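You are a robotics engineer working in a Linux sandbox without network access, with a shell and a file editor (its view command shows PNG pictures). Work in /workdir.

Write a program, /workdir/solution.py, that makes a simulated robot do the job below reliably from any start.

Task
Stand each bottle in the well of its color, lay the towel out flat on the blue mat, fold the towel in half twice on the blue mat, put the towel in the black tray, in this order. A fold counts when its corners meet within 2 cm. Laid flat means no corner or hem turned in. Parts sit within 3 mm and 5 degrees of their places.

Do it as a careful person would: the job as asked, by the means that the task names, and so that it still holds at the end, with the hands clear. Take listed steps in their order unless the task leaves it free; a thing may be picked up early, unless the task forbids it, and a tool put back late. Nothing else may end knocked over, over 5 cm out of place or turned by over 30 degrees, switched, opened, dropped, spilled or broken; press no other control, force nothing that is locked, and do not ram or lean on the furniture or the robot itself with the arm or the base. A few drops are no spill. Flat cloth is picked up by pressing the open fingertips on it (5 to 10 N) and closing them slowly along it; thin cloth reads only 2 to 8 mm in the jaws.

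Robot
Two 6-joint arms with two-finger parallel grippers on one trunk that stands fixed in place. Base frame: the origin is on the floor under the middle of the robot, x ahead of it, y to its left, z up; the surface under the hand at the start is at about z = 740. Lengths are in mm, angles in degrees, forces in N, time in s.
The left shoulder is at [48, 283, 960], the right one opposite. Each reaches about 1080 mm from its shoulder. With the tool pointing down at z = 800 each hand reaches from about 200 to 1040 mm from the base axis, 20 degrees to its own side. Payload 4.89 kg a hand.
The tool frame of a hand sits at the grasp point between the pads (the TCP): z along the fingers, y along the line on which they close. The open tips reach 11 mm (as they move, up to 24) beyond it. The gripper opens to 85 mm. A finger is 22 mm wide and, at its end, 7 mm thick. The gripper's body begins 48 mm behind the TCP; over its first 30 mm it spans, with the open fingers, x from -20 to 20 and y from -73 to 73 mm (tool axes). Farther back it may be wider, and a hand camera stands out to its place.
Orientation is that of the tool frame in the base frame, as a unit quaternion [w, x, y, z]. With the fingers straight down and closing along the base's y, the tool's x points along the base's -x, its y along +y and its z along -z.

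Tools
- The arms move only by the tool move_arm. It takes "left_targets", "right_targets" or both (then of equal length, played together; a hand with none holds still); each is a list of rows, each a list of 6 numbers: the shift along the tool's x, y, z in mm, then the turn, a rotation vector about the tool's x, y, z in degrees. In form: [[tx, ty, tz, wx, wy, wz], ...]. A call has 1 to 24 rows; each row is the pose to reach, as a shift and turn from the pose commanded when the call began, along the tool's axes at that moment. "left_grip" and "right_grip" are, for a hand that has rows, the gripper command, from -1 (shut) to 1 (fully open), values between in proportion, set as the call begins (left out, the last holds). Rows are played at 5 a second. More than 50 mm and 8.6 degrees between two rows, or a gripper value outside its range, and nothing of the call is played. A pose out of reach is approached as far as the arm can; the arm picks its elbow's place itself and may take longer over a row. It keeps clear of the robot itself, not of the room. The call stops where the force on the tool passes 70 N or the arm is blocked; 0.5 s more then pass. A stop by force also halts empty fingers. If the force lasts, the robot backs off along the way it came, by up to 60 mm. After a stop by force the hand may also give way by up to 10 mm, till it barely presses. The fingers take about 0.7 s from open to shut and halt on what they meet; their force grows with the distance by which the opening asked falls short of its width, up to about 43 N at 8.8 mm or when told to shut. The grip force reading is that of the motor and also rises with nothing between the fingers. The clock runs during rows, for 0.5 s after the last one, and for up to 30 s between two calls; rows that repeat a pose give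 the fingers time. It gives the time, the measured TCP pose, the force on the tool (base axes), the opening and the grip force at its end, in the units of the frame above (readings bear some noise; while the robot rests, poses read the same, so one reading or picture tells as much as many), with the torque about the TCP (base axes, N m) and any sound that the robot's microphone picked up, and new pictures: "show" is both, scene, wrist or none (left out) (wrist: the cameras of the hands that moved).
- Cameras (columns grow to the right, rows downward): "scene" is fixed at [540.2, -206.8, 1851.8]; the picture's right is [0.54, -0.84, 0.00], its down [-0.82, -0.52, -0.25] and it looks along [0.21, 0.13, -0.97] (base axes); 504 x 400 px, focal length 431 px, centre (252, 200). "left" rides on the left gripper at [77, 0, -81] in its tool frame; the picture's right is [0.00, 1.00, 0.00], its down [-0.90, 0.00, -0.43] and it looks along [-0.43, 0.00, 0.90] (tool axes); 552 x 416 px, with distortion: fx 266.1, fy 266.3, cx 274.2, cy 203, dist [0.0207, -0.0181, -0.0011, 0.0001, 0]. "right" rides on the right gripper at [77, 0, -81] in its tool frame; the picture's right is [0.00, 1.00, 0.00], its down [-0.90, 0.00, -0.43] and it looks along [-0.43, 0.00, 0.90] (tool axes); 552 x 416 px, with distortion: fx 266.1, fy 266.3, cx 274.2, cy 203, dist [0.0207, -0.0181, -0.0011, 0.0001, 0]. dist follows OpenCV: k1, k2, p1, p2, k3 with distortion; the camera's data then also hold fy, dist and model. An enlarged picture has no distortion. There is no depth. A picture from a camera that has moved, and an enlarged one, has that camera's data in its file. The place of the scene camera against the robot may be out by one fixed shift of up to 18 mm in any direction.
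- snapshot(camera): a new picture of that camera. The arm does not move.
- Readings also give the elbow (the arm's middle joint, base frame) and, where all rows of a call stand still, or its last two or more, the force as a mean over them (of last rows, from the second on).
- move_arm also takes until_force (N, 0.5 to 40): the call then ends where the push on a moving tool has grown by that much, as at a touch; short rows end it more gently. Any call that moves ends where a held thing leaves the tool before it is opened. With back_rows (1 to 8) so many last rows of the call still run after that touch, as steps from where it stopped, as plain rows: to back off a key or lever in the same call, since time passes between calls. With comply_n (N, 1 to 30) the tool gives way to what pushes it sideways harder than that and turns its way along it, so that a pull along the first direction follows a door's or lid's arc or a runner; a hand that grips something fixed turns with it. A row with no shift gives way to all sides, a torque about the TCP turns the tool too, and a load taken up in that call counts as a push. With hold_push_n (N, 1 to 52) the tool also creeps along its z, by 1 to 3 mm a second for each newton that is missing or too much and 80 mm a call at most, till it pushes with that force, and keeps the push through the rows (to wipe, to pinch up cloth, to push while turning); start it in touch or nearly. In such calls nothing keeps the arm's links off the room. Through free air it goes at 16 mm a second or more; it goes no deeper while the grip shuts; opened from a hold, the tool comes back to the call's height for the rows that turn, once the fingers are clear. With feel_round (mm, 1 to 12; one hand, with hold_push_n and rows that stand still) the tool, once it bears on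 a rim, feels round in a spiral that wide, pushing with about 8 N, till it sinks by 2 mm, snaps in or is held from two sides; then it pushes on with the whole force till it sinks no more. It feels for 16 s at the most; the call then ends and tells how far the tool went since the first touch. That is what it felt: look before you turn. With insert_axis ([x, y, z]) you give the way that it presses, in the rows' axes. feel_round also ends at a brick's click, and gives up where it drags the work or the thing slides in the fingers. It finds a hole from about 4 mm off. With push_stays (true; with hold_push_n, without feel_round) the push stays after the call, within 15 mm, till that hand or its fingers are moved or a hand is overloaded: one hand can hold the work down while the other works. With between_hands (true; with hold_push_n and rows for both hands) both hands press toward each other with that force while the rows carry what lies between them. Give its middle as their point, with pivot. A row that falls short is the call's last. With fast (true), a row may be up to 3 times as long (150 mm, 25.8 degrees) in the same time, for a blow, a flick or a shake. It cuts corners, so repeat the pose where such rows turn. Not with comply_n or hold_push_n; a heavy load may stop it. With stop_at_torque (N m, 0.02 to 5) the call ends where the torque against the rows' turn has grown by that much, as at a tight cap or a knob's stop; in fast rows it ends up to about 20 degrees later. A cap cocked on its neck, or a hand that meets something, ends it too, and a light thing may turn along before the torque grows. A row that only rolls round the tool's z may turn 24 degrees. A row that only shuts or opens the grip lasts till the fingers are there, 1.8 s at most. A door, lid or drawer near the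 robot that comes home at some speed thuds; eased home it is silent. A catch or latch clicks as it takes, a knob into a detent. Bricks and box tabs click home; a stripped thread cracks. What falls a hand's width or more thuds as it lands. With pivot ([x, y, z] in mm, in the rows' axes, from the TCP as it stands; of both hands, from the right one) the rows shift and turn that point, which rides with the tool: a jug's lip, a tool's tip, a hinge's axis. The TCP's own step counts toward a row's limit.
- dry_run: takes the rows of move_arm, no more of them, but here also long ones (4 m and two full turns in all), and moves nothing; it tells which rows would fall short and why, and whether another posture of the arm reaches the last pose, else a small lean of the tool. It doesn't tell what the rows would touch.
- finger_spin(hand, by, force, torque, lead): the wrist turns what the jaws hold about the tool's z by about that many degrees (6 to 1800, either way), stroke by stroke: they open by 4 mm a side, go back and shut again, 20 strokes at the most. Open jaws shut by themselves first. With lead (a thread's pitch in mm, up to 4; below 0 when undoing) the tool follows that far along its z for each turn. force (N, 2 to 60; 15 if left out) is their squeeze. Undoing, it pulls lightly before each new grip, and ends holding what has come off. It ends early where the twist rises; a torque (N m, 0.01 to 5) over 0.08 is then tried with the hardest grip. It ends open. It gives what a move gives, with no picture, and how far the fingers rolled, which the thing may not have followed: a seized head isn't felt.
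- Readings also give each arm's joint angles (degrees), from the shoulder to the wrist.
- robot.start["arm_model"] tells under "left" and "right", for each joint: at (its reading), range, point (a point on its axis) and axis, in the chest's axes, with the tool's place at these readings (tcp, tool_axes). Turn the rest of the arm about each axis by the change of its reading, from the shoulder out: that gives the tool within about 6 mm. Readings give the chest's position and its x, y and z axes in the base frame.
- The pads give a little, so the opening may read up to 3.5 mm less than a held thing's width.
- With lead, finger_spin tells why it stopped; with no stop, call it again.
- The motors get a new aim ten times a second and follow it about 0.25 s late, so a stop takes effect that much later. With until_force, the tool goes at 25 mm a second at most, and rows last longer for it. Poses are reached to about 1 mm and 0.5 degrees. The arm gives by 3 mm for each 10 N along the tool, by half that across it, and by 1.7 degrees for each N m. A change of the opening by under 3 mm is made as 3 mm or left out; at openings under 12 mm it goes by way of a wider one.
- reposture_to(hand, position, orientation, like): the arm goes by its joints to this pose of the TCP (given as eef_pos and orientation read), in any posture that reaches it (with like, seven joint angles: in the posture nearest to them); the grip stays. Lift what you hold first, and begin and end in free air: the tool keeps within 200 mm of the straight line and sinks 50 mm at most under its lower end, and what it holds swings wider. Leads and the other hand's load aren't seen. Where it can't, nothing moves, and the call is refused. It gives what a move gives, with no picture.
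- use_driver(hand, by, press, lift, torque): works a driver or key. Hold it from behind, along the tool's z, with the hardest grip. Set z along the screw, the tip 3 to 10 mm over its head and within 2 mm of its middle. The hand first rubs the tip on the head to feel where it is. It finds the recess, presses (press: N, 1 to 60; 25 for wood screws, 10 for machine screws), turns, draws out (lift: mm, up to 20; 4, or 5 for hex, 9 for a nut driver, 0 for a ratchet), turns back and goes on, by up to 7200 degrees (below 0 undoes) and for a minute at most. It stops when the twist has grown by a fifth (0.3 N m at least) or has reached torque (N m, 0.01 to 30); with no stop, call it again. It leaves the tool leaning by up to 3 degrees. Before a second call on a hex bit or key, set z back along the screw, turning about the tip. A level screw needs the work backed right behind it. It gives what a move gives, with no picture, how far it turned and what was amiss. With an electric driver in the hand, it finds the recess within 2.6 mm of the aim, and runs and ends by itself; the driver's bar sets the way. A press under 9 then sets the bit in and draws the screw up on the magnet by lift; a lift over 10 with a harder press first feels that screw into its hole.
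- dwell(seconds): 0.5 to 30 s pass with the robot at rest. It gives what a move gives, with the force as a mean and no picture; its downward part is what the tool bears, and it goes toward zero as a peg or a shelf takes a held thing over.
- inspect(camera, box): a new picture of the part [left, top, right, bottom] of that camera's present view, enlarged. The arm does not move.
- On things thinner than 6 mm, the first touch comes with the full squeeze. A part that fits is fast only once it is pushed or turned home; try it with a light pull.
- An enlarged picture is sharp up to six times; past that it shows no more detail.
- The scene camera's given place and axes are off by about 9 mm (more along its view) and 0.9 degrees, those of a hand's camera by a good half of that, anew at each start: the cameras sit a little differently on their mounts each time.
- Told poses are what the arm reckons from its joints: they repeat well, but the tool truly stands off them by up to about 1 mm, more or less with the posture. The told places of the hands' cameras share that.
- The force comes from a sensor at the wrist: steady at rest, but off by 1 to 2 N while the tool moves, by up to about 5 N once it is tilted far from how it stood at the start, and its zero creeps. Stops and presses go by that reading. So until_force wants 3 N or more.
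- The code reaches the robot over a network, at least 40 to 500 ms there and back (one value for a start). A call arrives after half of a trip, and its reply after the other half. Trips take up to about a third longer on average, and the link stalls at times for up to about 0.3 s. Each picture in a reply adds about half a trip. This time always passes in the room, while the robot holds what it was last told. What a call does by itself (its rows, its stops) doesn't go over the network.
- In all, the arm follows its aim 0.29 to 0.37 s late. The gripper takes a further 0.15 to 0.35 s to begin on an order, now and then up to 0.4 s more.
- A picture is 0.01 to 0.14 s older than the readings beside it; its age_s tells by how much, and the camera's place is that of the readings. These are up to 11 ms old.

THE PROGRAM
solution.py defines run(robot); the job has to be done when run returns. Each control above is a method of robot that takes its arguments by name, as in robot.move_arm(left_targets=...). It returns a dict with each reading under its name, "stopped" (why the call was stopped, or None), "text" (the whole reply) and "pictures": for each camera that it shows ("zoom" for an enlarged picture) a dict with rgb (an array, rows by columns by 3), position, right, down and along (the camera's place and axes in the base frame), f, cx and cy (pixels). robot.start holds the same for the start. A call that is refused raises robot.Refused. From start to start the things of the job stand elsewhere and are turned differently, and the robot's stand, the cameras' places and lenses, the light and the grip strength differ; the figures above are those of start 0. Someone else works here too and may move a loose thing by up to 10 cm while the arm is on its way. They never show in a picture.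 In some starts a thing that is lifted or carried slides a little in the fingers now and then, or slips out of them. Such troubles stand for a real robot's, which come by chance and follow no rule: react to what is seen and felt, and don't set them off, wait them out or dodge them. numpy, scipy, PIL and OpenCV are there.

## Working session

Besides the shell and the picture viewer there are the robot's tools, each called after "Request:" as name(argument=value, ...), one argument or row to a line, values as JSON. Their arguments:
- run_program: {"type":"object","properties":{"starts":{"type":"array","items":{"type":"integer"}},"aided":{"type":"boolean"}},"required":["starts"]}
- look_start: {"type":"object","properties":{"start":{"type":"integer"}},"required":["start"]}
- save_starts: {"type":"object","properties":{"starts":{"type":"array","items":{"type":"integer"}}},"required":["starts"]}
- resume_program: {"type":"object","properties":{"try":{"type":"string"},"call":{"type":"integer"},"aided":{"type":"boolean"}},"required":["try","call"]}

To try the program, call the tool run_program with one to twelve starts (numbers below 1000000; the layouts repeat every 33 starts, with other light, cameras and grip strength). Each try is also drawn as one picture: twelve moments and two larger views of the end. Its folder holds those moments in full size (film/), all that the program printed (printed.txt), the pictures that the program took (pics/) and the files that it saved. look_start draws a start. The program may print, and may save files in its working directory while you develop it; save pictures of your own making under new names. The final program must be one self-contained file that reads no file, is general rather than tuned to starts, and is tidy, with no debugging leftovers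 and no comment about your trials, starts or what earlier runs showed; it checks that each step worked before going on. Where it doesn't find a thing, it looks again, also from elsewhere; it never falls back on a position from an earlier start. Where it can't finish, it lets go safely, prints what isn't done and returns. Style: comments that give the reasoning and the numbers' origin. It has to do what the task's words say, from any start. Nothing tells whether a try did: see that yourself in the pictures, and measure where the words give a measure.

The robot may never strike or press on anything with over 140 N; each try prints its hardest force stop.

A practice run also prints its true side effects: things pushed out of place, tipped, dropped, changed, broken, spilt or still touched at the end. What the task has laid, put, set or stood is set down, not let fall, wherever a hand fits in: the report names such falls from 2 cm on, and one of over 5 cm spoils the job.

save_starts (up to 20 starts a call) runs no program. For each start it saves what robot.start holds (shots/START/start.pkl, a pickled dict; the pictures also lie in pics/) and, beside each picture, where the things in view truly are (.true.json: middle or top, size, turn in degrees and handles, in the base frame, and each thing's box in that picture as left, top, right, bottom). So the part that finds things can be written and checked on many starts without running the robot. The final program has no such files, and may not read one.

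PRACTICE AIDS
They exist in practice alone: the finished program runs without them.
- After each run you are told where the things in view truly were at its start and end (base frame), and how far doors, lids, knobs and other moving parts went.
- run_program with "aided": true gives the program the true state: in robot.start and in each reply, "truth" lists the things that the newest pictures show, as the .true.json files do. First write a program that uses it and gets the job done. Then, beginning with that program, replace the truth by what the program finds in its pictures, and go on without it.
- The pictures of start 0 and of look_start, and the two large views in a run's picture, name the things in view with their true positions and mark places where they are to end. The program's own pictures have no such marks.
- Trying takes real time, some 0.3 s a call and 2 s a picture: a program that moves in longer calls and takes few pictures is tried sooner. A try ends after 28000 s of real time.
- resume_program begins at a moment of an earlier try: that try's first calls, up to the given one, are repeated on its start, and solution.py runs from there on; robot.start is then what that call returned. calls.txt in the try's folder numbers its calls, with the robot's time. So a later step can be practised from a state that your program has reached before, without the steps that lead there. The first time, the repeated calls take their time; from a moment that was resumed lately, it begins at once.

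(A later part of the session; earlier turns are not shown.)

View /workdir/pics/m.png

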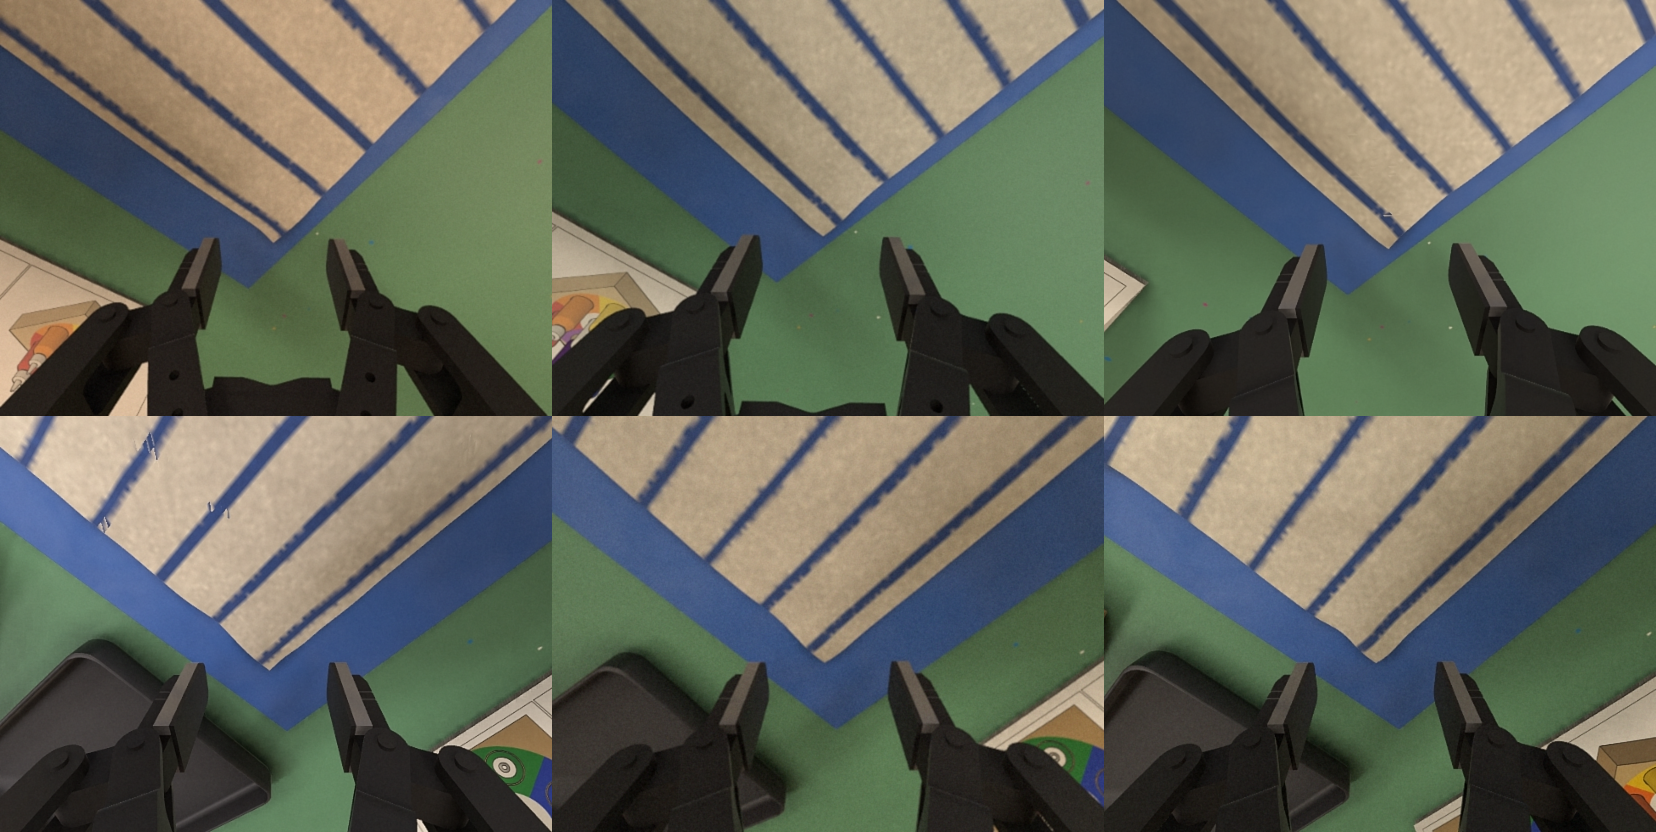

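```bash
cd /workdir/dev; wc -l parts/*.py; cat parts/00_head.py parts/05_dev.py parts/10_vision.py parts/20_motion.py
```

```text
     7 parts/00_head.py
   101 parts/05_dev.py
   327 parts/10_vision.py
   211 parts/20_motion.py
   118 parts/30_bottle_vision.py
   176 parts/35_cloth_vision.py
   239 parts/40_bench.py
   265 parts/50_bottles.py
   188 parts/60_cloth.py
   158 parts/70_spread.py
   139 parts/75_hem.py
   181 parts/80_fold.py
    82 parts/90_run.py
  2192 total
import itertools
from typing import NamedTuple

import cv2
import numpy as np
from scipy.optimize import least_squares
from scipy.spatial.transform import Rotation
import time as _time, pickle as _pickle
_T0 = _time.time()
_NV = [0]
LOGFILE = "log.txt"
np.set_printoptions(precision=1, suppress=True, linewidth=220)


def log(*a):
    if LOGFILE is None:
        print(*a)
        return
    with open(LOGFILE, "a") as f:
        print(*a, file=f)


_CALLS = [0]


def log_state(b, aims, options):
    r = b.state
    extra = [l for l in r["text"].split("\n") if not l.startswith(("clock", "left", "right", "chest"))]
    log(f"  [#{_CALLS[0]} {r['clock']:.1f}s/{_time.time() - _T0:.0f}]",
        *[f"{h[0].upper()}{np.array(r[h + '_eef_pos'])} e{np.array(r[h + '_eef_pos']) - aims[h]} F{np.array(r[h + '_force'])} w{r[h + '_width']}"
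          + (f" T{100 * np.array(r[h + '_ft_torque']) @ b.pose(h).axes} lev{np.degrees(b.pose(h).axes[2, 1]):.2f}" if "hold_push_n" in options else "") for h in aims],
        {k: (round(v, 2) if isinstance(v, float) else v) for k, v in options.items()} or "", extra or "")


class DevStop(BaseException):
    pass


LIMIT = [1e9]


def keep_view(view, picture, b):
    _NV[0] += 1
    view.number = _NV[0]
    if _time.time() - _T0 > LIMIT[0]:
        raise DevStop()
    log(f"  view {_NV[0]} {view.camera}")
    with open(f"v{_NV[0]:03d}.pkl", "wb") as f:
        _pickle.dump(dict(camera=view.camera, picture=picture, fix=b.fixes[view.camera], gain=view.gain,
                          state={**{k: v for k, v in b.state.items() if k != "pictures"}, "truth": _TRUTH[0]}), f)


def truth(b, name):
    for t in _TRUTH[0] or []:
        if name in t["name"]:
            return t.get("own_corners") or (t.get("centre") or t.get("top"), t.get("yaw"), t.get("tilt"))
    return ''


_TRUTH = [None]


class Spy:
    def __init__(self, robot):
        self._r, self.start, self.Refused = robot, robot.start, robot.Refused

    def __getattr__(self, name):
        def call(**k):
            _CALLS[0] += 1
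            r = getattr(self._r, name)(**k)
            if r.get("truth"):
                _TRUTH[0] = r["truth"]
            return r
        return call


def tlog(note, *more):
    for t in _TRUTH[0] or []:
        if t["name"] == "towel":
            c = np.array(t["own_corners"])
            d = np.linalg.norm(c[:, None] - c[None], axis=2)
            return log(f"T #{_CALLS[0]} {note}", c.astype(int).tolist(), t["lies_open"], t["top_z"], "d01 %.0f d23 %.0f d03 %.0f d12 %.0f max %.0f" % (d[0, 1], d[2, 3], d[0, 3], d[1, 2], d.max()), *more)
    log(f"T #{_CALLS[0]} {note} no truth", *more)


def peek(body, note):
    if _TRUTH[0] is not None:
        body.robot.snapshot(camera="scene")
        tlog(note)


def dump_bench(bench):
    _pickle.dump(dict(fixes=bench.body.fixes, poses=bench.poses, near_edge=bench.near_edge, bottles={c: tuple(b) for c, b in bench.bottles.items()},
                      arm_model=bench.body.robot.start["arm_model"]), open("bench.pkl", "wb"))


MAX_STEPS = [14]


def STEP_HOOK(job):
    MAX_STEPS[0] -= 1
    if MAX_STEPS[0] < 0:
        raise DevStop()


def noted(outline):
    if outline:
        tlog("look", f"v{outline.view.number} area {outline.area / TOWEL_SIZE.prod():.3f} open {outline.open_share():.2f}", *outline.box(), outline.narrowest(), [(*c.point.round().astype(int).tolist(), round(c.score, 1)) for c in outline.corners])
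# ---------------------------------------------------------------- geometry

UP = np.array([0.0, 0.0, 1.0])
TABLE_Z = 740.0     # given with the task; every contact is still made by feel
MAT_Z = 742.0       # the mat is 2 mm thick
CADDY_Z = 776.0     # the caddy is a block 36 mm high


def unit(v):
    v = np.asarray(v, float)
    return v / np.maximum(np.linalg.norm(v, axis=-1, keepdims=True), 1e-9)


def dist(a, b):
    return float(np.linalg.norm(np.subtract(a, b)))


def polar(degrees):
    a = np.radians(degrees)
    return np.stack([np.cos(a), np.sin(a)], -1)


def heading(v):
    return float(np.degrees(np.arctan2(v[1], v[0])))


def wrap(degrees, period=360.0):
    return (degrees + period / 2) % period - period / 2


def left_of(v):
    v = np.asarray(v, float)
    return np.stack([-v[..., 1], v[..., 0]], -1)


def cross(a, b):
    return (left_of(a) * b).sum(-1)


def at_height(xy, z):
    xy = np.asarray(xy, float)[..., :2]
    return np.concatenate([xy, np.broadcast_to(z, xy.shape[:-1])[..., None]], -1)


def turned(xy, degrees):
    """Points of the plane turned about the origin (both arguments broadcast)."""
    d = polar(degrees)
    xy = np.asarray(xy, float)
    return xy[..., :1] * d + xy[..., 1:2] * left_of(d)


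def placed(xy, pose):
    """Points given in the frame of a thing that lies at pose (x, y, turn)."""
    return np.asarray(pose[:2]) + turned(xy, pose[2])


def local(xy, pose):
    return turned(np.asarray(xy, float)[..., :2] - np.asarray(pose[:2]), -pose[2])


def rotation(rotvec_degrees):
    return Rotation.from_rotvec(rotvec_degrees, degrees=True).as_matrix()


def rotvec(matrix):
    return Rotation.from_matrix(matrix).as_rotvec(degrees=True)


def grid(*axes):
    """All combinations of the given values, one to a row."""
    return np.stack(np.meshgrid(*axes, indexing="ij"), -1).reshape(-1, len(axes))


def around(reach, step):
    n = int(round(reach / step))
    return np.arange(-n, n + 1) * float(step)


# ---------------------------------------------------------------- pictures

UNSEEN, OTHER, TABLE, MAT, DARK, WHITE, RED, ORANGE, YELLOW, GREEN, BLUE, PURPLE = range(12)
COLOR_NAMES = {WHITE: "white", YELLOW: "yellow", ORANGE: "orange", RED: "red",
               PURPLE: "purple", BLUE: "blue", GREEN: "green"}

# Hue (degrees), saturation and value of each class, measured in pictures that were
# balanced so that the green table reads TABLE_RGB. Later rows overrule earlier ones.
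TABLE_RGB = np.array([96.0, 132.0, 96.0])
COLOR_RANGES = [
    (WHITE, (0, 360), (0.00, 0.24), (0.38, 9)),
    (TABLE, (88, 165), (0.17, 0.47), (0.20, 9)),
    (MAT, (195, 240), (0.32, 0.66), (0.20, 9)),
    (RED, (340, 360), (0.52, 1), (0.22, 9)),
    (RED, (0, 11), (0.52, 1), (0.22, 9)),
    (ORANGE, (11, 37), (0.62, 1), (0.38, 9)),
    (YELLOW, (39, 78), (0.55, 1), (0.33, 9)),
    (ORANGE, (11, 42), (0.50, 1), (0.66, 9)),     # overexposed
    (YELLOW, (48, 85), (0.44, 1), (0.66, 9)),     # overexposed
    (GREEN, (95, 165), (0.47, 1), (0.18, 9)),
    (BLUE, (212, 248), (0.66, 1), (0.20, 9)),
    (PURPLE, (252, 305), (0.40, 1), (0.18, 9)),
    (DARK, (0, 360), (0.00, 0.40), (0.00, 0.30)),
    (DARK, (0, 360), (0.00, 1), (0.00, 0.16)),
]


def disc(diameter):
    n = 2 * int(diameter / 2) + 1
    return cv2.getStructuringElement(cv2.MORPH_ELLIPSE, (n, n))


class View:
    """A picture and its camera. `fix` is the measured error of the camera's mount: a shift
    (mm) and a turn (degrees) in the camera's own axes."""

    def __init__(self, camera, picture, fix, last_gain=None):
        self.camera = camera
        self.told_position = np.array(picture["position"], float)
        told = np.array([picture["right"], picture["down"], picture["along"]], float).T
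        self.told_axes = Rotation.from_matrix(told).as_matrix()
        self.focal = np.array([picture["f"], picture.get("fy", picture["f"])], float)
        self.centre = np.array([picture["cx"], picture["cy"]], float) - 0.5
        self.lens = np.array(picture.get("dist", np.zeros(5)), float)
        self.set_fix(fix)
        rgb = np.ascontiguousarray(picture["rgb"][..., :3], np.uint8)
        self.gain = self._balance(rgb, last_gain)
        self.rgb = (rgb * self.gain).astype(np.float32)
        self.hsv = cv2.cvtColor(cv2.GaussianBlur(self.rgb, (0, 0), 0.8) / 255, cv2.COLOR_RGB2HSV)
        self.labels = np.full(rgb.shape[:2], OTHER, np.uint8)
        for label, *ranges in COLOR_RANGES:
            low, high = np.array(ranges, float).T
            self.labels[cv2.inRange(self.hsv, low, high) > 0] = label
        # The gloss along the blue bottle's back has the color of the mat.
        between = cv2.morphologyEx((self.labels == BLUE).astype(np.uint8), cv2.MORPH_CLOSE, disc(19))
        self.labels[(between > 0) & (self.labels == MAT)] = BLUE

    @staticmethod
    def _balance(rgb, last_gain):
        """Gains that undo the light and the camera's cast; the last ones if too little table shows."""
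        green = cv2.inRange(cv2.cvtColor(rgb, cv2.COLOR_RGB2HSV), (38, 40, 40), (88, 120, 255)) > 0
        if green.mean() > 0.1:
            return TABLE_RGB / np.median(rgb[green], 0)
        return np.ones(3) if last_gain is None else last_gain

    def set_fix(self, fix):
        self.position = self.told_position + self.told_axes @ fix[:3]
        self.axes = self.told_axes @ rotation(fix[3:])

    def project(self, points):
        d = (np.asarray(points, float) - self.position) @ self.axes
        n = np.clip(d[..., :2] / np.maximum(d[..., 2:], 1e-3), -1.8, 1.8)
        if self.lens.any():
            k1, k2, p1, p2, k3 = self.lens
            x, y = n[..., 0], n[..., 1]
            r2 = np.minimum(x * x + y * y, 2.2)     # the polynomial only holds within the picture
            radial = 1 + r2 * (k1 + r2 * (k2 + r2 * k3))
            n = np.stack([x * radial + 2 * p1 * x * y + p2 * (r2 + 2 * x * x),
                          y * radial + p1 * (r2 + 2 * y * y) + 2 * p2 * x * y], -1)
        return n * self.focal + self.centre

    def own_rays(self, points):
        """Directions to the points in the camera's axes: what the pixels say, whatever the fix."""
        return (np.asarray(points, float) - self.position) @ self.axes

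    def on_plane(self, own_rays, z):
        rays = own_rays @ self.axes.T
        return self.position + rays * ((z - self.position[2]) / rays[..., 2])[..., None]

    def label_at(self, points):
        u, v = np.moveaxis(np.rint(self.project(points)).astype(int), -1, 0)
        rows, columns = self.labels.shape
        inside = (u >= 0) & (u < columns) & (v >= 0) & (v < rows)
        return np.where(inside, self.labels[v.clip(0, rows - 1), u.clip(0, columns - 1)], UNSEEN)

    def color_at(self, points):
        """Colors at a two-dimensional array of points."""
        pixels = self.project(points).astype(np.float32)
        return cv2.remap(self.rgb, pixels[..., 0], pixels[..., 1], cv2.INTER_LINEAR,
                         borderMode=cv2.BORDER_REPLICATE)

    def pixel_size(self, point):
        return dist(point, self.position) / self.focal[0]

    def find_edges(self, points, normals, inner, reach):
        """Looks along each normal, `reach` mm to both sides, for the step from the class `inner`
        to something else. Returns the steps' offsets (mm) and which of them are clear."""
        steps = np.linspace(-reach, reach, 41)
        line = points[:, None] + normals[:, None] * steps[:, None]
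        colors = self.color_at(line)
        start, change = colors[:, :4].mean(1), colors[:, -4:].mean(1) - colors[:, :4].mean(1)
        contrast = np.linalg.norm(change, axis=1)
        share = np.einsum("nkc,nc->nk", colors - start[:, None], change) / np.maximum(contrast, 1)[:, None] ** 2
        # The area under a sharpened step gives its place to a fraction of a pixel.
        offsets = reach * (1 - 2 * np.clip(2.5 * share - 0.75, 0, 1).mean(1))
        first, last = self.label_at(line[:, 2]), self.label_at(line[:, -3])
        clear = (first == inner) & (last != UNSEEN) & (last != inner) & (contrast > 15)
        return offsets, clear & (np.abs(offsets) < 0.75 * reach), last


# ---------------------------------------------------------------- flat things: mat, caddy, tray

class Pattern:
    """A flat thing as seen from above: spots of known color to search by, and edges (point,
    outward normal, class inside, class outside or UNSEEN for any) to measure by."""

    def __init__(self, z, period, spots, edges):
        self.z, self.period = z, period
        self.spots, self.spot_labels = (np.array(column) for column in zip(*spots))
        self.edges, self.normals, self.inner, self.outer = (np.array(column) for column in zip(*edges))

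    def scores(self, view, poses):
        points = poses[:, None, :2] + turned(self.spots, poses[:, 2:3])
        return (view.label_at(at_height(points, self.z)) == self.spot_labels).mean(1)

    def search(self, view, centres, turns):
        """The best pose, coarse to fine, and the share of the spots that agree with it."""
        poses = np.array([[*c, t] for c in centres for t in turns])
        scores = np.concatenate([self.scores(view, part) for part in np.array_split(poses, len(poses) // 4000 + 1)])
        found = []
        for pose in poses[np.argsort(-scores)[:10]]:
            for reach in (12.0, 4.0):
                near = pose + grid(*[around(reach, reach / 3)] * 3)
                scores = self.scores(view, near)
                pose = near[scores >= scores.max() - 1e-9].mean(0)
            found.append((pose, scores.max()))
        return max(found, key=lambda f: f[1])

    def misfit(self, view, pose, sighting):
        """Distances (mm) of the edge points in a sighting from the edges at this pose."""
        index, rays = sighting
        seen = local(view.on_plane(rays, self.z), pose)
        return ((seen - self.edges[index]) * self.normals[index]).sum(1)

    def measure(self, view, pose):
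        """Refines a pose by the edges. Returns it with the sighting of the edge points."""
        size = view.pixel_size(at_height(pose, self.z))
        for reach in (max(8.0, 5 * size), max(4.0, 4 * size), max(3.0, 3.5 * size)):
            points = at_height(placed(self.edges, pose), self.z)
            normals = at_height(turned(self.normals, pose[2]), 0.0)
            offsets, clear, beyond = view.find_edges(points, normals, self.inner, reach)
            index = np.flatnonzero(clear & ((self.outer == UNSEEN) | (beyond == self.outer)))
            sighting = index, view.own_rays((points + normals * offsets[:, None])[index])
            if len(index) < 12:
                break
            start = pose    # a slight pull to the start keeps a thing put where few edges show
            pose = least_squares(lambda p: np.r_[self.misfit(view, p, sighting), 0.02 * (p - start)],
                                 start, loss="soft_l1", f_scale=size / 2).x
        return pose, sighting


def rectangle_pattern(z, size, label, corner):
    """A plain rectangle on the table whose corners are rounded over `corner` mm."""
    half = np.array(size) / 2
    spots = [(p, label) for p in grid(*[np.linspace(-0.6, 0.6, 3)] * 2) * half]
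    edges = []
    for normal in polar([0, 90, 180, 270]):
        out, length = abs(normal @ half), abs(left_of(normal) @ half) - corner
        for s in np.linspace(-length, length, 6):
            point = normal * out + left_of(normal) * s
            spots += [(point - normal * 11, label), (point + normal * 11, TABLE)]
        for s in np.linspace(-length, length, 30):
            edges.append((normal * out + left_of(normal) * s, normal, label, TABLE))
    return Pattern(z, 180, spots, edges)


# The color wheel, measured in pictures: six sectors in this order anticlockwise, out to a
# radius of 77 mm, round a white disc of 30 mm; the wells are 35 mm wide.
SECTORS = (ORANGE, RED, PURPLE, BLUE, GREEN, YELLOW)
WHEEL_RADIUS, DISC_RADIUS, RING_RADIUS = 77.0, 30.0, 55.0
CADDY_SIZE = np.array([170.0, 156.0])
WELL_FLOOR_Z = 748.0    # by feel: the wells are 28 mm deep
WELLS = {WHITE: np.zeros(2), **{color: RING_RADIUS * polar(60 * k) for k, color in enumerate(SECTORS)}}


def wheel_pattern():
    spots, edges = [], []
    for k, color in enumerate(SECTORS):
        for side in (-1, 1):
            spots.append((24 * polar(60 * k + 15 * side), WHITE))
            spots += [(r * polar(60 * k + a * side), color) for r, a in ((38, 21), (52, 24), (68, 24), (71, 16))]
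        for a in 60 * k + np.arange(-25, 26, 5):
            edges.append((DISC_RADIUS * polar(a), polar(a), WHITE, color))
            if abs(a - 60 * k) > 5:     # in the middle of a sector the well comes too near the rim
                edges.append((WHEEL_RADIUS * polar(a), polar(a), color, UNSEEN))
        for r in np.arange(36, 73, 3):
            edges.append((r * polar(60 * k + 30), polar(60 * k + 120), color, SECTORS[(k + 1) % 6]))
    return Pattern(CADDY_Z, 360, spots, edges)


MAT_SIZE, TRAY_SIZE = (380.0, 450.0), (194.0, 244.0)    # measured, mm
TRAY_FLOOR_Z, TRAY_RIM_Z = 744.0, 764.0
PATTERNS = {"mat": rectangle_pattern(MAT_Z, MAT_SIZE, MAT, 15),
            # A slanted view shows the tray's near wall too: its outline fits best at half height.
            "tray": rectangle_pattern((TABLE_Z + TRAY_RIM_Z) / 2, np.add(TRAY_SIZE, 7), DARK, 30),
            "caddy": wheel_pattern()}

# How far a camera's mount may be off, from the robot's data sheet (mm and degrees per axis).
MOUNT_ERROR = {"left": np.repeat([4.0, 0.5], 3), "right": np.repeat([4.0, 0.5], 3),
               "scene": np.repeat([15.0, 1.0], 3)}


def fit_cameras(sightings, poses):
    """Finds the cameras' fixes and the things' poses that make all sightings (view, name of
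    the thing, edge points) agree. Returns both, and each sighting's median misfit in pixels."""
    cameras, names = list(MOUNT_ERROR), list(poses)
    spread = np.concatenate([MOUNT_ERROR[camera] for camera in cameras])

    def split(x):
        return (dict(zip(cameras, x[:len(spread)].reshape(-1, 6))),
                dict(zip(names, x[len(spread):].reshape(-1, 3))))

    def misfits(x):
        fixes, where = split(x)
        parts = []
        for view, name, sighting in sightings:
            view.set_fix(fixes[view.camera])
            pattern = PATTERNS[name]
            size = view.pixel_size(at_height(where[name], pattern.z))
            parts.append(pattern.misfit(view, where[name], sighting) / size)
        return parts

    def residuals(x):
        return np.concatenate(misfits(x) + [x[:len(spread)] / spread])

    x = np.concatenate([np.zeros(len(spread))] + [poses[name] for name in names])
    x = least_squares(residuals, x).x
    x = least_squares(residuals, x, loss="soft_l1", f_scale=0.5).x
    return (*split(x), [np.median(np.abs(part)) if len(part) else 0.0 for part in misfits(x)])
# ---------------------------------------------------------------- arms

HANDS = ("left", "right")
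SIDE = {"left": 1.0, "right": -1.0}
FINGERS_DOWN = np.diag([-1.0, 1.0, -1.0])
CAMERA_IN_TOOL = np.array([77.0, 0.0, -81.0])
OPEN = 85.0
FINGER_HALF = 11.0


class Pose(NamedTuple):
    point: np.ndarray
    axes: np.ndarray

    def shifted(self, by):
        return Pose(self.point + by, self.axes)

    def raised_to(self, z):
        return Pose(at_height(self.point, z), self.axes)

    def backed(self, by):
        return self.shifted(-by * self.axes[:, 2])

    @property
    def tip(self):
        """Where the fingers end when they are shut."""
        return self.point + tip_reach(0) * self.axes[:, 2]


def tip_reach(width):
    """How far the fingers end beyond the TCP at this opening, found by touching the mat."""
    return float(np.interp(width, [0, 30, 45, 60, OPEN], [25, 24, 22.5, 19.4, 11]))


def tool_axes(yaw, tilt=0.0, toward=None):
    """Fingers down with the camera on the side opposite to the heading `yaw`, then leaned so
    that the tips point `tilt` degrees toward the heading `toward` (by default `yaw`)."""
    axis = at_height(-left_of(polar(yaw if toward is None else toward)), 0.0)
    return rotation(axis * tilt) @ rotation(UP * yaw) @ FINGERS_DOWN


def turn_between(a, b):
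    """Rotation vector (degrees) of the shortest turn from direction a to direction b."""
    axis = np.cross(a, b)
    return unit(axis) * np.degrees(np.arctan2(np.linalg.norm(axis), np.dot(a, b)))


class Arm:
    """Reach of one arm in its working posture (elbow up), from the robot's own arm model."""

    def __init__(self, hand, start):
        model = start["arm_model"][hand]
        joints, axes = np.array(model["point"], float), np.array(model["axis"], float)
        self.base = np.array(start["chest position"], float) + joints[0]
        self.sideways = (joints[5] - joints[0]) @ axes[1]       # of the wrist from the arm's plane
        self.stretch = sum(np.linalg.norm(np.cross(joints[b] - joints[a], axes[1])) for a, b in ((1, 3), (3, 4)))
        self.wrist = abs((joints[6] - joints[5]) @ axes[5])
        self.hand = abs((model["tcp"] - joints[5]) @ axes[6])

    def posture(self, pose):
        """Heading of the arm's plane, length of the stretched part, and the last two joints."""
        z = pose.axes[:, 2]
        centre = pose.point - self.hand * z - self.base
        radius = max(np.hypot(*centre[:2]), abs(self.sideways) + 1)
        plane = heading(centre) - np.degrees(np.arcsin(self.sideways / radius))
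        across = at_height(left_of(polar(plane)), 0.0)
        link = unit(np.cross(z, across))
        length = np.linalg.norm(centre - across * self.sideways - link * self.wrist)
        roll = np.degrees(np.arctan2(pose.axes[:, 1] @ link, -pose.axes[:, 0] @ link))
        return plane, length, np.degrees(np.arccos(z @ across)), roll

    def reaches(self, pose, spare=12.0):
        """With `spare` mm left in the elbow, clear of the wrist's dead points and the roll's stops."""
        _, length, bend, roll = self.posture(pose)
        return 260 < length < self.stretch - spare and 22 < bend < 158 and abs(roll) < 165

    def nearest(self, pose):
        """The pose, drawn in toward the shoulder as far as it takes to reach it."""
        inward = at_height(unit((self.base - pose.point)[:2]), 0.0)
        return pose.shifted(inward * max(0.0, 1.1 * (self.posture(pose)[1] - self.stretch + 25)))

    def leaning(self, tip, yaw, toward=None):
        """The pose with the shut fingers' tips at this point, leaned away from the shoulder (or
        `toward` a heading) as little as it takes to reach it: 45 degrees add 140 mm at the table
        and 220 mm high above it."""
        for tilt in range(0, 65, 5):
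            axes = tool_axes(yaw, tilt, heading(tip - self.base) if toward is None else toward)
            pose = Pose(tip - tip_reach(0) * axes[:, 2], axes)
            if self.posture(pose)[1] < self.stretch - 25:
                break
        return self.nearest(pose)

    def coordinates(self, pose):
        """Point, lean and yaw. The yaw is counted so that a straight blend of two such
        vectors never takes the roll joint across its stop."""
        lean = turn_between(-UP, pose.axes[:, 2])
        yaw = heading(-(rotation(-lean) @ pose.axes)[:, 0])
        plane, _, _, roll = self.posture(pose)
        near = plane - roll
        return np.r_[pose.point, lean, near + wrap(yaw - near)]

    @staticmethod
    def pose(coordinates):
        return Pose(coordinates[:3], rotation(coordinates[3:6]) @ tool_axes(coordinates[6]))


class Body:
    """The robot: moves in the base frame, and pictures with the cameras' measured fixes."""

    def __init__(self, robot):
        self.robot = robot
        self.state = robot.start
        self.arms = {hand: Arm(hand, robot.start) for hand in HANDS}
        self.fixes = {camera: np.zeros(6) for camera in MOUNT_ERROR}
        self.gains = {}

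    def pose(self, hand):
        w, x, y, z = self.state[hand + "_orientation"]
        return Pose(np.array(self.state[hand + "_eef_pos"], float), Rotation.from_quat([x, y, z, w]).as_matrix())

    def width(self, hand):
        return self.state[hand + "_width"]

    def force(self, hand):
        return np.array(self.state[hand + "_force"], float)

    def _rows(self, paths, step, turn):
        """Cuts the paths (lists of poses, equally long) into rows of at most `step` mm and `turn` degrees."""
        knots = {hand: np.array([self.arms[hand].coordinates(p) for p in [self.pose(hand), *path]])
                 for hand, path in paths.items()}
        counts = 1
        for k in knots.values():
            change = np.diff(k, axis=0)
            angle = np.linalg.norm(change[:, 3:6], axis=1) + np.abs(change[:, 6])
            need = np.maximum(np.linalg.norm(change[:, :3], axis=1) / step, angle / turn)
            counts = np.maximum(counts, np.ceil(need - 1e-6).astype(int))
        times = np.concatenate([i + np.arange(1, n + 1) / n for i, n in enumerate(counts)])
        if len(times) > 2:      # ease into the end, so that the arm does not swing past it
            times = np.r_[times[:-1], times[-1] - 0.3 * (times[-1] - times[-2]), times[-1]]
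        return {hand: [Arm.pose(np.array([np.interp(t, np.arange(len(k)), c) for c in k.T])) for t in times]
                for hand, k in knots.items()}

    def move(self, paths, step=45.0, turn=8.0, rest=0, widths=None, show=None, **options):
        """Moves each hand to its pose, or through its list of poses, and waits `rest` rows.
        Returns why the robot stopped early, or None."""
        paths = {hand: [path] if isinstance(path, Pose) else list(path) for hand, path in paths.items()}
        rows = {hand: r + r[-1:] * rest for hand, r in self._rows(paths, step, turn).items()}
        for hand, width in (widths or {}).items():
            options[hand + "_grip"] = float(np.clip(2 * width / OPEN - 1, -1, 1))
        origin = {hand: self.pose(hand) for hand in rows}
        total = len(next(iter(rows.values())))
        for first in range(0, total, 24):
            call = dict(options)
            for hand, (point, axes) in origin.items():
                part = rows[hand][first:first + 24]
                call[hand + "_targets"] = [[*map(float, (p.point - point) @ axes), *map(float, rotvec(axes.T @ p.axes))]
                                           for p in part]
                origin[hand] = part[-1]
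            if show and first + 24 >= total:
                call["show"] = show
            self.state = self.robot.move_arm(**call)
            log_state(self, {h: r[-1].point for h, r in rows.items()}, options)  #DEV
            if self.state["stopped"]:
                return self.state["stopped"]
            if "hold_push_n" not in options and any(dist(self.pose(h).point, origin[h].point) > 12 for h in rows):
                return "out of reach"
        return None

    def stay(self, hands, rows=1, **options):
        """Rows that stand still: to open or shut the fingers, or to press."""
        return self.move({hand: self.pose(hand) for hand in hands}, rest=rows - 1, **options)

    def settle(self, hand, pose, within=0.7):
        """Makes up for the millimetre or so by which a move falls beside its aim."""
        for _ in range(2):
            if dist(self.pose(hand).point, pose.point) > within:
                self.move({hand: pose}, rest=1)

    def view(self, camera):
        """The picture that came with the last move, or else a new one."""
        picture = (self.state.get("pictures") or {}).get(camera)
        if picture is None:
            picture = self.robot.snapshot(camera=camera)["pictures"][camera]
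        return self._view(camera, picture)

    def _view(self, camera, picture):
        view = View(camera, picture, self.fixes[camera], self.gains.get(camera))
        self.gains[camera] = view.gain
        keep_view(view, picture, self)  #DEV
        return view

    def close_up(self, whole, points):
        """An enlarged picture of the part of the view `whole` in which these points lie."""
        pixels = whole.project(points).reshape(-1, 2)
        size = np.array(whole.labels.shape[::-1], float)
        half = size / 2 * np.clip((np.ptp(pixels, axis=0) / size).max(), 1 / 6, 1)
        middle = np.clip((pixels.min(0) + pixels.max(0)) / 2, half, size - half)
        box = [int(round(c)) for c in (*(middle - half), *(middle + half))]
        return self._view(whole.camera, self.robot.inspect(camera=whole.camera, box=box)["pictures"]["zoom"])


def hand_points(width):
    """Points on the outside of a hand (tool frame): fingers, their links, body and camera."""
    parts = [grid([-11, 0, 11], side * (width / 2 + np.array([0, thick])), [z])
             for side in (-1, 1) for z, thick in ((22, 7), (10, 9), (-2, 11), (-14, 14))]
    parts += [grid([-15, 0, 15], side * (width / 2 + np.linspace(0, thick, 4)), [z])
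              for side in (-1, 1) for z, thick in ((-24, 20), (-36, 28))]
    parts.append(grid([-20, 0, 20], np.linspace(-68, 68, 12), [-48, -63, -78]))
    parts.append(grid(np.linspace(-38, 38, 7), np.linspace(-38, 38, 7), [-80, -110, -140]))
    parts.append(CAMERA_IN_TOOL + grid([-24, -12, 0, 12, 24], [-24, -12, 0, 12, 24], [-30, -10, 10]))
    return np.concatenate(parts).astype(float)
```

```bash
cd /workdir/dev; cat parts/60_cloth.py parts/70_spread.py
```

```text
# ---------------------------------------------------------------- handling cloth

class Spoiled(Exception):
    """The towel is not as the next move needs it: it has to be put down and looked at anew."""


def tip_pose(xy, z, yaw, tilt, width):
    """The hand with the middle of its fingertips over `xy` and their lowest edges at height z.
    It leans about the line on which the fingers close, so that both touch."""
    axes = tool_axes(yaw, tilt)
    return Pose(at_height(xy, z + FINGER_HALF * abs(axes[2, 0])) - tip_reach(width) * axes[:, 2], axes)


def edge_pose(xy, z, inward, tilt, width):
    """The same with the tips leaned `inward` and their lowest edges on `xy`."""
    return tip_pose(xy + inward * FINGER_HALF * np.cos(np.radians(tilt)), z, heading(inward), tilt, width)


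class Cloth:
    """Looking at the towel, and what the hands can do to it."""

    PUSH, LIGHT_PUSH = 8.0, 4.0     # the task advises 5 to 10 N for pinching up cloth

    def __init__(self, bench):
        self.bench, self.body = bench, bench.body
        self.holding = set()

    @property
    def mat(self):
        return self.bench.poses["mat"][:2]

    # ---- looking

    def allowed(self, xy):
        bench = self.bench
        on_table = (xy[..., 0] > bench.near_edge + 4) & (xy[..., 0] < self.mat[0] + MAT_SIZE[0] / 2 + 25)
        return (on_table | bench.inside("tray", TRAY_SIZE, xy, 40)) & ~bench.inside("caddy", CADDY_SIZE, xy, 15)

    def outline(self, view, about=None, margin=60.0):
        """The towel in a view: near the points `about`, or anywhere on the table."""
        if about is None:
            about = self.mat + [[-200, -600], [220, 650]]
        about = np.reshape(about, (-1, 2))
        return Outline(view, about.min(0) - margin, about.max(0) + margin, self.allowed)

    def look(self):
        """The whole towel, from the scene camera, or from a hand where that does not show it all."""
        self.bench.park([hand for hand in HANDS if hand not in self.holding], rest=1)
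        whole = self.body.view("scene")
        rough = self.outline(whole)
        about = rough.points if rough else self.mat + [[-200, -250], [200, 550]]
        frame = grid(*np.stack([about.min(0) - 40, about.max(0) + 40], 1))
        best = self.outline(self.body.close_up(whole, at_height(frame, MAT_Z)), about)
        if not self.holding and not (best and best.open_share() > 0.9 and best.centre[1] < self.mat[1] + 250):
            best = self.look_closer(best)
        if not best:
            raise Spoiled("the towel was not found")
        noted(best)  #DEV
        return best

    def look_closer(self, best):
        for spot in ([best.centre] if best else []) + [self.mat + [0, y] for y in (0, 380, -380)]:
            hand = "left" if spot[1] > self.mat[1] - 100 else "right"
            self.bench.park([other for other in HANDS if other != hand])
            outline = self.outline(self.bench.look_from({hand: (spot[0] + 10, spot[1], 1060, 0)})[hand])
            if outline and (outline.open_share() > 0.9 or not best or outline.area > best.area):
                best = outline
            if best and best.open_share() > 0.8:
                break
        return best

    def corner_seen(self, hand, corner, within):
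        """A corner as the hand's camera shows it now, or None."""
        outline = self.outline(self.body.view(hand), corner.point + 30 * corner.inward, 100)
        near = [c for c in outline.corners if dist(c.point, corner.point) < within and c.inward @ corner.inward > 0.7]
        seen = min(near, key=lambda c: dist(c.point, corner.point) - 20 * c.score, default=None)
        log("near look", hand, corner.point, corner.score, "->", seen and (seen.point, round(seen.angle), round(seen.score, 2)))  #DEV
        return seen

    # ---- planning

    def fits(self, hand, pose, width):
        """Gap round the hand at this pose; negative if it cannot come down there."""
        arm = self.body.arms[hand]
        if not (arm.reaches(pose) and arm.reaches(pose.backed(70))):
            return -1.0
        return self.bench.clearance(pose.point + hand_points(width) @ pose.axes.T)

    def touch_pose(self, hand, xy, yaws, width, turn=0.0):
        """The best pose for pressing the fingertips on `xy`, with its yaw; None if there is none.
        `yaws` maps each yaw that would do to its cost. The roll joint must have `turn` degrees left."""
        z = float(self.bench.surface_z(xy)) + LAYER
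        best, best_cost = None, np.inf
        for (yaw, cost), tilt in itertools.product(yaws.items(), (0, 12, -12, 24, -24, 36, -36)):
            pose = tip_pose(xy, z, yaw, tilt, width)
            room = self.fits(hand, pose, width) if cost + abs(tilt) < best_cost else -1.0
            if room > 5:
                roll = self.body.arms[hand].posture(pose)[3]
                total = cost + abs(tilt) + 4 * max(0, 20 - room) + 4 * max(0, abs(roll - turn) - 130) + abs(roll) / 20
                if total < best_cost:
                    best, best_cost = (pose, yaw), total
        return best

    # ---- doing

    def approach(self, poses, width, look=True):
        """Brings the fingers 70 mm above these poses, from where the cameras show what they will meet."""
        if self.bench.travel({hand: pose.backed(70) for hand, pose in poses.items()}, height=920.0,
                             widths=dict.fromkeys(poses, width), rest=1, show="wrist" if look else None):
            raise Spoiled("the hand did not get to the towel")

    def press(self, hands, push):
        """Lets the fingertips creep down till they all press with about this force."""
        for _ in range(5):
            self.body.stay(hands, rows=4, hold_push_n=push)
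            if all(-self.body.force(hand) @ self.body.pose(hand).axes[:, 2] > 0.7 * push for hand in hands):
                return
        raise Spoiled("the fingers found nothing to press on")

    def touch(self, poses, push):
        """Comes down along the fingers, which leaves the cloth where it is, and presses."""
        if self.body.move({hand: [pose.backed(15), pose.backed(2)] for hand, pose in poses.items()}, step=20, rest=1):
            raise Spoiled("the hand was stopped on its way down")
        self.press(list(poses), push)

    def pinch(self, poses, width):
        """Closes the pressing fingers bit by bit: they go no deeper while they shut, yet their
        tips move out by up to 6 mm, and the push has to follow."""
        self.touch(poses, self.PUSH)
        self.holding |= set(poses)
        for opening in np.linspace(width, 0, int(np.ceil(width / 14)) + 1)[1:]:
            self.body.stay(list(poses), hold_push_n=self.PUSH, widths=dict.fromkeys(poses, opening))
        self.check_hold("the fingers closed on nothing")

    def check_hold(self, otherwise):
        """A pinch of cloth reads 1.2 mm or more; empty fingers read none."""
        if min(self.body.width(hand) for hand in self.holding) < 0.7:
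            raise Spoiled(otherwise)

    def carry(self, paths, **options):
        """Moves with the towel in hand, and makes sure that it is still there."""
        stopped = self.body.move(paths, **options)
        if stopped and "until_force" not in options:
            raise Spoiled(stopped)
        self.check_hold("the towel slipped from the fingers")
        return stopped

    def let_go(self, hands, width=45.0):
        self.body.stay(hands, rows=2, widths=dict.fromkeys(hands, width))
        self.withdraw(hands)

    def withdraw(self, hands, **options):
        self.holding -= set(hands)
        self.body.move({hand: [self.body.pose(hand).backed(by) for by in (30, 70)] for hand in hands}, step=20, **options)

    def wipe(self, strokes, push=LIGHT_PUSH):
        """Presses the fingertips on the cloth and drags its top layer along: hand -> (pose, shift)."""
        self.touch({hand: pose for hand, (pose, _) in strokes.items()}, push)
        self.body.move({hand: self.body.pose(hand).shifted(at_height(shift, 0.0)) for hand, (_, shift) in strokes.items()},
                       step=4, rest=1, hold_push_n=push)
        self.body.move({hand: self.body.pose(hand).shifted(15 * UP) for hand in strokes}, step=10)

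    def shifted_tips(self, shift):
        """The holding hands with their fingertips shifted alike."""
        poses = {hand: self.body.pose(hand) for hand in HANDS if hand in self.holding}
        return {hand: self.body.arms[hand].leaning(pose.tip + shift, self.body.arms[hand].coordinates(pose)[6])
                for hand, pose in poses.items()}

    def put_down(self, on_mat=False):
        """Lets down whatever the hands may still hold, and frees them. The opening does not
        prove a hand empty, so none opens before it is down."""
        hands = [hand for hand in HANDS if hand in self.holding]
        if not hands:
            return
        tips = np.array([self.body.pose(hand).tip for hand in hands])
        middle, below = tips.mean(0), at_height(tips, MAT_Z + 20)
        if on_mat or middle[2] > MAT_Z + 150 or self.bench.clearance(below) < 45 or below[:, 0].min() < self.bench.near_edge + 30:
            self.bench.park([hand for hand in HANDS if hand not in hands])
            high = max(middle[2], 1000.0 if len(hands) == 2 else 1150.0)    # from one hand it hangs longer
            way = [at_height(middle, high), at_height(self.mat + [40, 100], high), at_height(self.mat + [-90, 100], MAT_Z + 20)]
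        else:
            way = [at_height(middle, min(middle[2], MAT_Z + 20))]
        for point in way:       # one call each, as a call ends where the towel leaves a hand
            for _ in range(2):
                now = np.mean([self.body.pose(hand).tip for hand in hands], axis=0)
                if dist(now, point) > 8:
                    self.body.move(self.shifted_tips(point - now), step=30)
        self.let_go(hands)
# ---------------------------------------------------------------- step 2: opening the towel out

class Spreader:
    """Gravity sorts the towel out. Hung from one corner, its lowest point is the opposite one;
    stretched between those two and laid down, it shows the other two; and hung from the ends of
    a long hem, it can be laid open. How far the hands get apart tells which corners they hold."""

    INSET, WIDTH = 40.0, 55.0       # this far inside a corner both open fingers stand on the cloth
    LONG_SPAN = 310.0               # between the fingertips; 210 for a short hem, 430 or more for a diagonal
    HANG_Z = 1045.0                 # the towel then hangs just clear of the table

    def __init__(self, cloth):
        self.cloth, self.bench, self.body = cloth, cloth.bench, cloth.body
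        self.yaws = {}              # at which each hand's corner points to the other hand

    # ---- corners

    def grip(self, hand, corner):
        """The fingers close across the corner, or askew where room or reach want it."""
        inward = heading(corner.inward)
        yaws = {inward + flip + skew: abs(skew) for skew in (0, 15, -15, 30, -30, 45, -45) for flip in (0, 180)}
        return self.cloth.touch_pose(hand, corner.point + self.INSET * corner.inward, yaws, self.WIDTH,
                                     wrap(-90 * SIDE[hand] - inward))

    def long_hem(self, outline):
        """Two of the towel's own corners whose long hems run toward each other, or None."""
        best, best_score = None, 0.5
        for left, right in itertools.permutations(outline.corners, 2):
            line = right.point - left.point
            if (line[1] < 0 and 290 < np.linalg.norm(line) < 410 and left.across @ right.across > 0
                    and min(unit(line) @ left.hem, -unit(line) @ right.hem) > 0.75):
                score = min(left.score, right.score) * np.interp(np.linalg.norm(line), [290, 385], [0.6, 1.0])
                if score > best_score and self.grip("left", left) and self.grip("right", right):
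                    best, best_score = {"left": left, "right": right}, score
        return best

    def take(self, corners):
        """Pinches a corner with each of these hands, after a near look at it."""
        grips = {hand: self.grip(hand, corner) for hand, corner in corners.items()}
        if not all(grips.values()):
            raise Spoiled("a corner is out of reach")
        self.cloth.approach({hand: pose for hand, (pose, _) in grips.items()}, self.WIDTH)
        poses = {}
        for hand, corner in corners.items():
            pose, yaw = grips[hand]
            spot = corner.point + self.INSET * corner.inward
            seen = self.cloth.corner_seen(hand, corner, 40)
            if seen:
                pose, corner = pose.shifted(at_height(seen.point + self.INSET * seen.inward - spot, 0.0)), seen
            elif not self.cloth.outline(self.body.view(hand), spot, 100).covers(spot):
                raise Spoiled("the towel has been moved")
            poses[hand], self.yaws[hand] = pose, yaw - heading(corner.inward) - 90 * SIDE[hand]
        self.cloth.pinch(poses, self.WIDTH)

    def holding_at(self, hand, xy, z):
        return self.body.arms[hand].leaning(at_height(xy, z), self.yaws[hand])

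    def spread_to(self, stations, span):
        """Ways for both hands, `span` apart along y, through stations (x, y from the mat's middle, z)."""
        return {hand: [self.holding_at(hand, self.cloth.mat + [x, y + SIDE[hand] * span / 2], z) for x, y, z in stations]
                for hand in HANDS}

    def span(self):
        return dist(*(self.body.pose(hand).tip for hand in HANDS))

    # ---- moves

    def open_heap(self, outline):
        """Starts from the likeliest corner that the left hand reaches."""
        def promise(corner):    # a tip that stands out from the heap is likely to lie in one layer
            return corner.score + dist(corner.point, outline.centre) / 300 - corner.angle / 400

        corner = next((c for c in sorted(outline.corners, key=promise, reverse=True) if self.grip("left", c)), None)
        if corner is None:
            return self.fetch(outline)
        self.bench.park(["right"])
        for left_to_try in (3, 2, 1, 0):
            self.take({"left": corner})
            corner, length = self.draw_out()
            # Only from one corner to the opposite one is the towel this long.
            if length > 422 or not left_to_try:
                break
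            self.cloth.let_go(["left"])
        self.take({"right": corner})
        self.lay_open()

    def turn_over(self, pair):
        self.take(pair)
        self.lay_open()

    def draw_out(self):
        """The left hand hangs the towel up and lays it out along y, drawing it 25 mm farther than
        it can be long, so that the end lies flat. Returns that end and its distance."""
        start = np.array([self.cloth.mat[0] - 45, max(self.cloth.mat[1] - 60, -120)])
        lift = [self.cloth.shifted_tips(by * UP)["left"] for by in (40, 200)]
        self.cloth.carry({"left": lift + [self.holding_at("left", start + [0, y], 1190) for y in (250, 0)]}, step=35, rest=3)
        self.cloth.carry({"left": [self.holding_at("left", start + [0, y], z)
                                   for y, z in ((15, 1140), (230, 880), (400, 785), (480, 762))]}, step=30)
        outline, tip = self.cloth.look(), self.body.pose("left").tip[:2]
        ends = [corner for corner in outline.corners if corner.point[1] < tip[1] - 150]
        if not ends:
            raise Spoiled("the towel did not hang out")
        end = max(ends, key=lambda corner: dist(corner.point, tip) + 40 * corner.score)
        log("drawn", round(dist(end.point, tip)), round(end.score, 2))  #DEV
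        return end, dist(end.point, tip)

    def fetch(self, outline):
        """The right hand brings a towel that lies beyond the left one's reach back to the mat."""
        self.bench.park(["left"])
        grip = self.cloth.touch_pose("right", outline.points.mean(0), dict.fromkeys(range(-90, 91, 30), 0), self.WIDTH)
        if not grip:
            raise GiveUp("the towel lies out of reach")
        self.cloth.approach({"right": grip[0]}, self.WIDTH, look=False)
        self.cloth.pinch({"right": grip[0]}, self.WIDTH)
        self.cloth.put_down(on_mat=True)

    def lay_open(self):
        """Changes corners till the hands hold a long hem. The towel is then laid away from the
        robot and dragged 70 mm, which leaves its free hem open on the near side."""
        for _ in range(3):
            span = self.stretch()
            if abs(span - self.LONG_SPAN) < 35:
                way = self.spread_to([(-245, 15, self.HANG_Z), (-230, 15, 990), (-45, 15, 840), (55, 15, 782), (105, 15, 757)], span - 8)
                self.cloth.carry({hand: path[:1] for hand, path in way.items()}, step=30, rest=3)
                self.cloth.carry({hand: path[1:] for hand, path in way.items()}, step=25)
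                return self.cloth.let_go(HANDS)
            self.change_corner(span)
        raise Spoiled("no long hem was got hold of")

    def stretch(self):
        """Lifts the towel and draws the hands apart till it pulls. Returns their distance."""
        middle = [(-40, 70, self.HANG_Z)]
        # Rising by different ways, the hands must not get farther apart than they are.
        lift, up = self.cloth.shifted_tips(110 * UP), self.spread_to(middle, min(self.span() - 25, 380))
        self.cloth.carry({hand: [lift[hand], *up[hand]] for hand in HANDS}, step=30, rest=2)
        taut = self.cloth.carry(self.spread_to(middle, 510), step=5, until_force=3.5)
        log("span", self.span(), taut)  #DEV
        if not taut:
            raise Spoiled("the towel never came taut")
        return self.span()

    def change_corner(self, span):
        """Lays the towel down toward the robot, so that its free corners trail. The long hem of
        each runs to one of the hands: that hand holds on, and the other takes the corner.
        The corner of the upper layer is best, as the lower one would twist the towel."""
        self.cloth.carry(self.spread_to([(65, 90, 1000), (55, 90, 940), (-70, 90, 810), (-150, 90, 758)], span - 10), step=25)
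        outline, choices = self.cloth.look(), []
        for corner, (keeper, taker) in itertools.product(outline.corners, (HANDS, HANDS[::-1])):
            line = self.body.pose(keeper).tip[:2] - corner.point
            length = np.linalg.norm(line)
            if corner.score > 0.35 and 270 < length < 410 and unit(line) @ corner.hem > 0.7 and self.grip(taker, corner):
                choices.append((corner.score + outline.stripe_runs_on(corner) - abs(length - 355) / 100, taker, corner))
        log("choices", [(round(c[0], 2), c[1], c[2].point) for c in choices])  #DEV
        if not choices:
            raise Spoiled("no free corner shows")
        _, taker, corner = max(choices, key=lambda choice: choice[0])
        self.cloth.let_go([taker])
        self.take({taker: corner})
```

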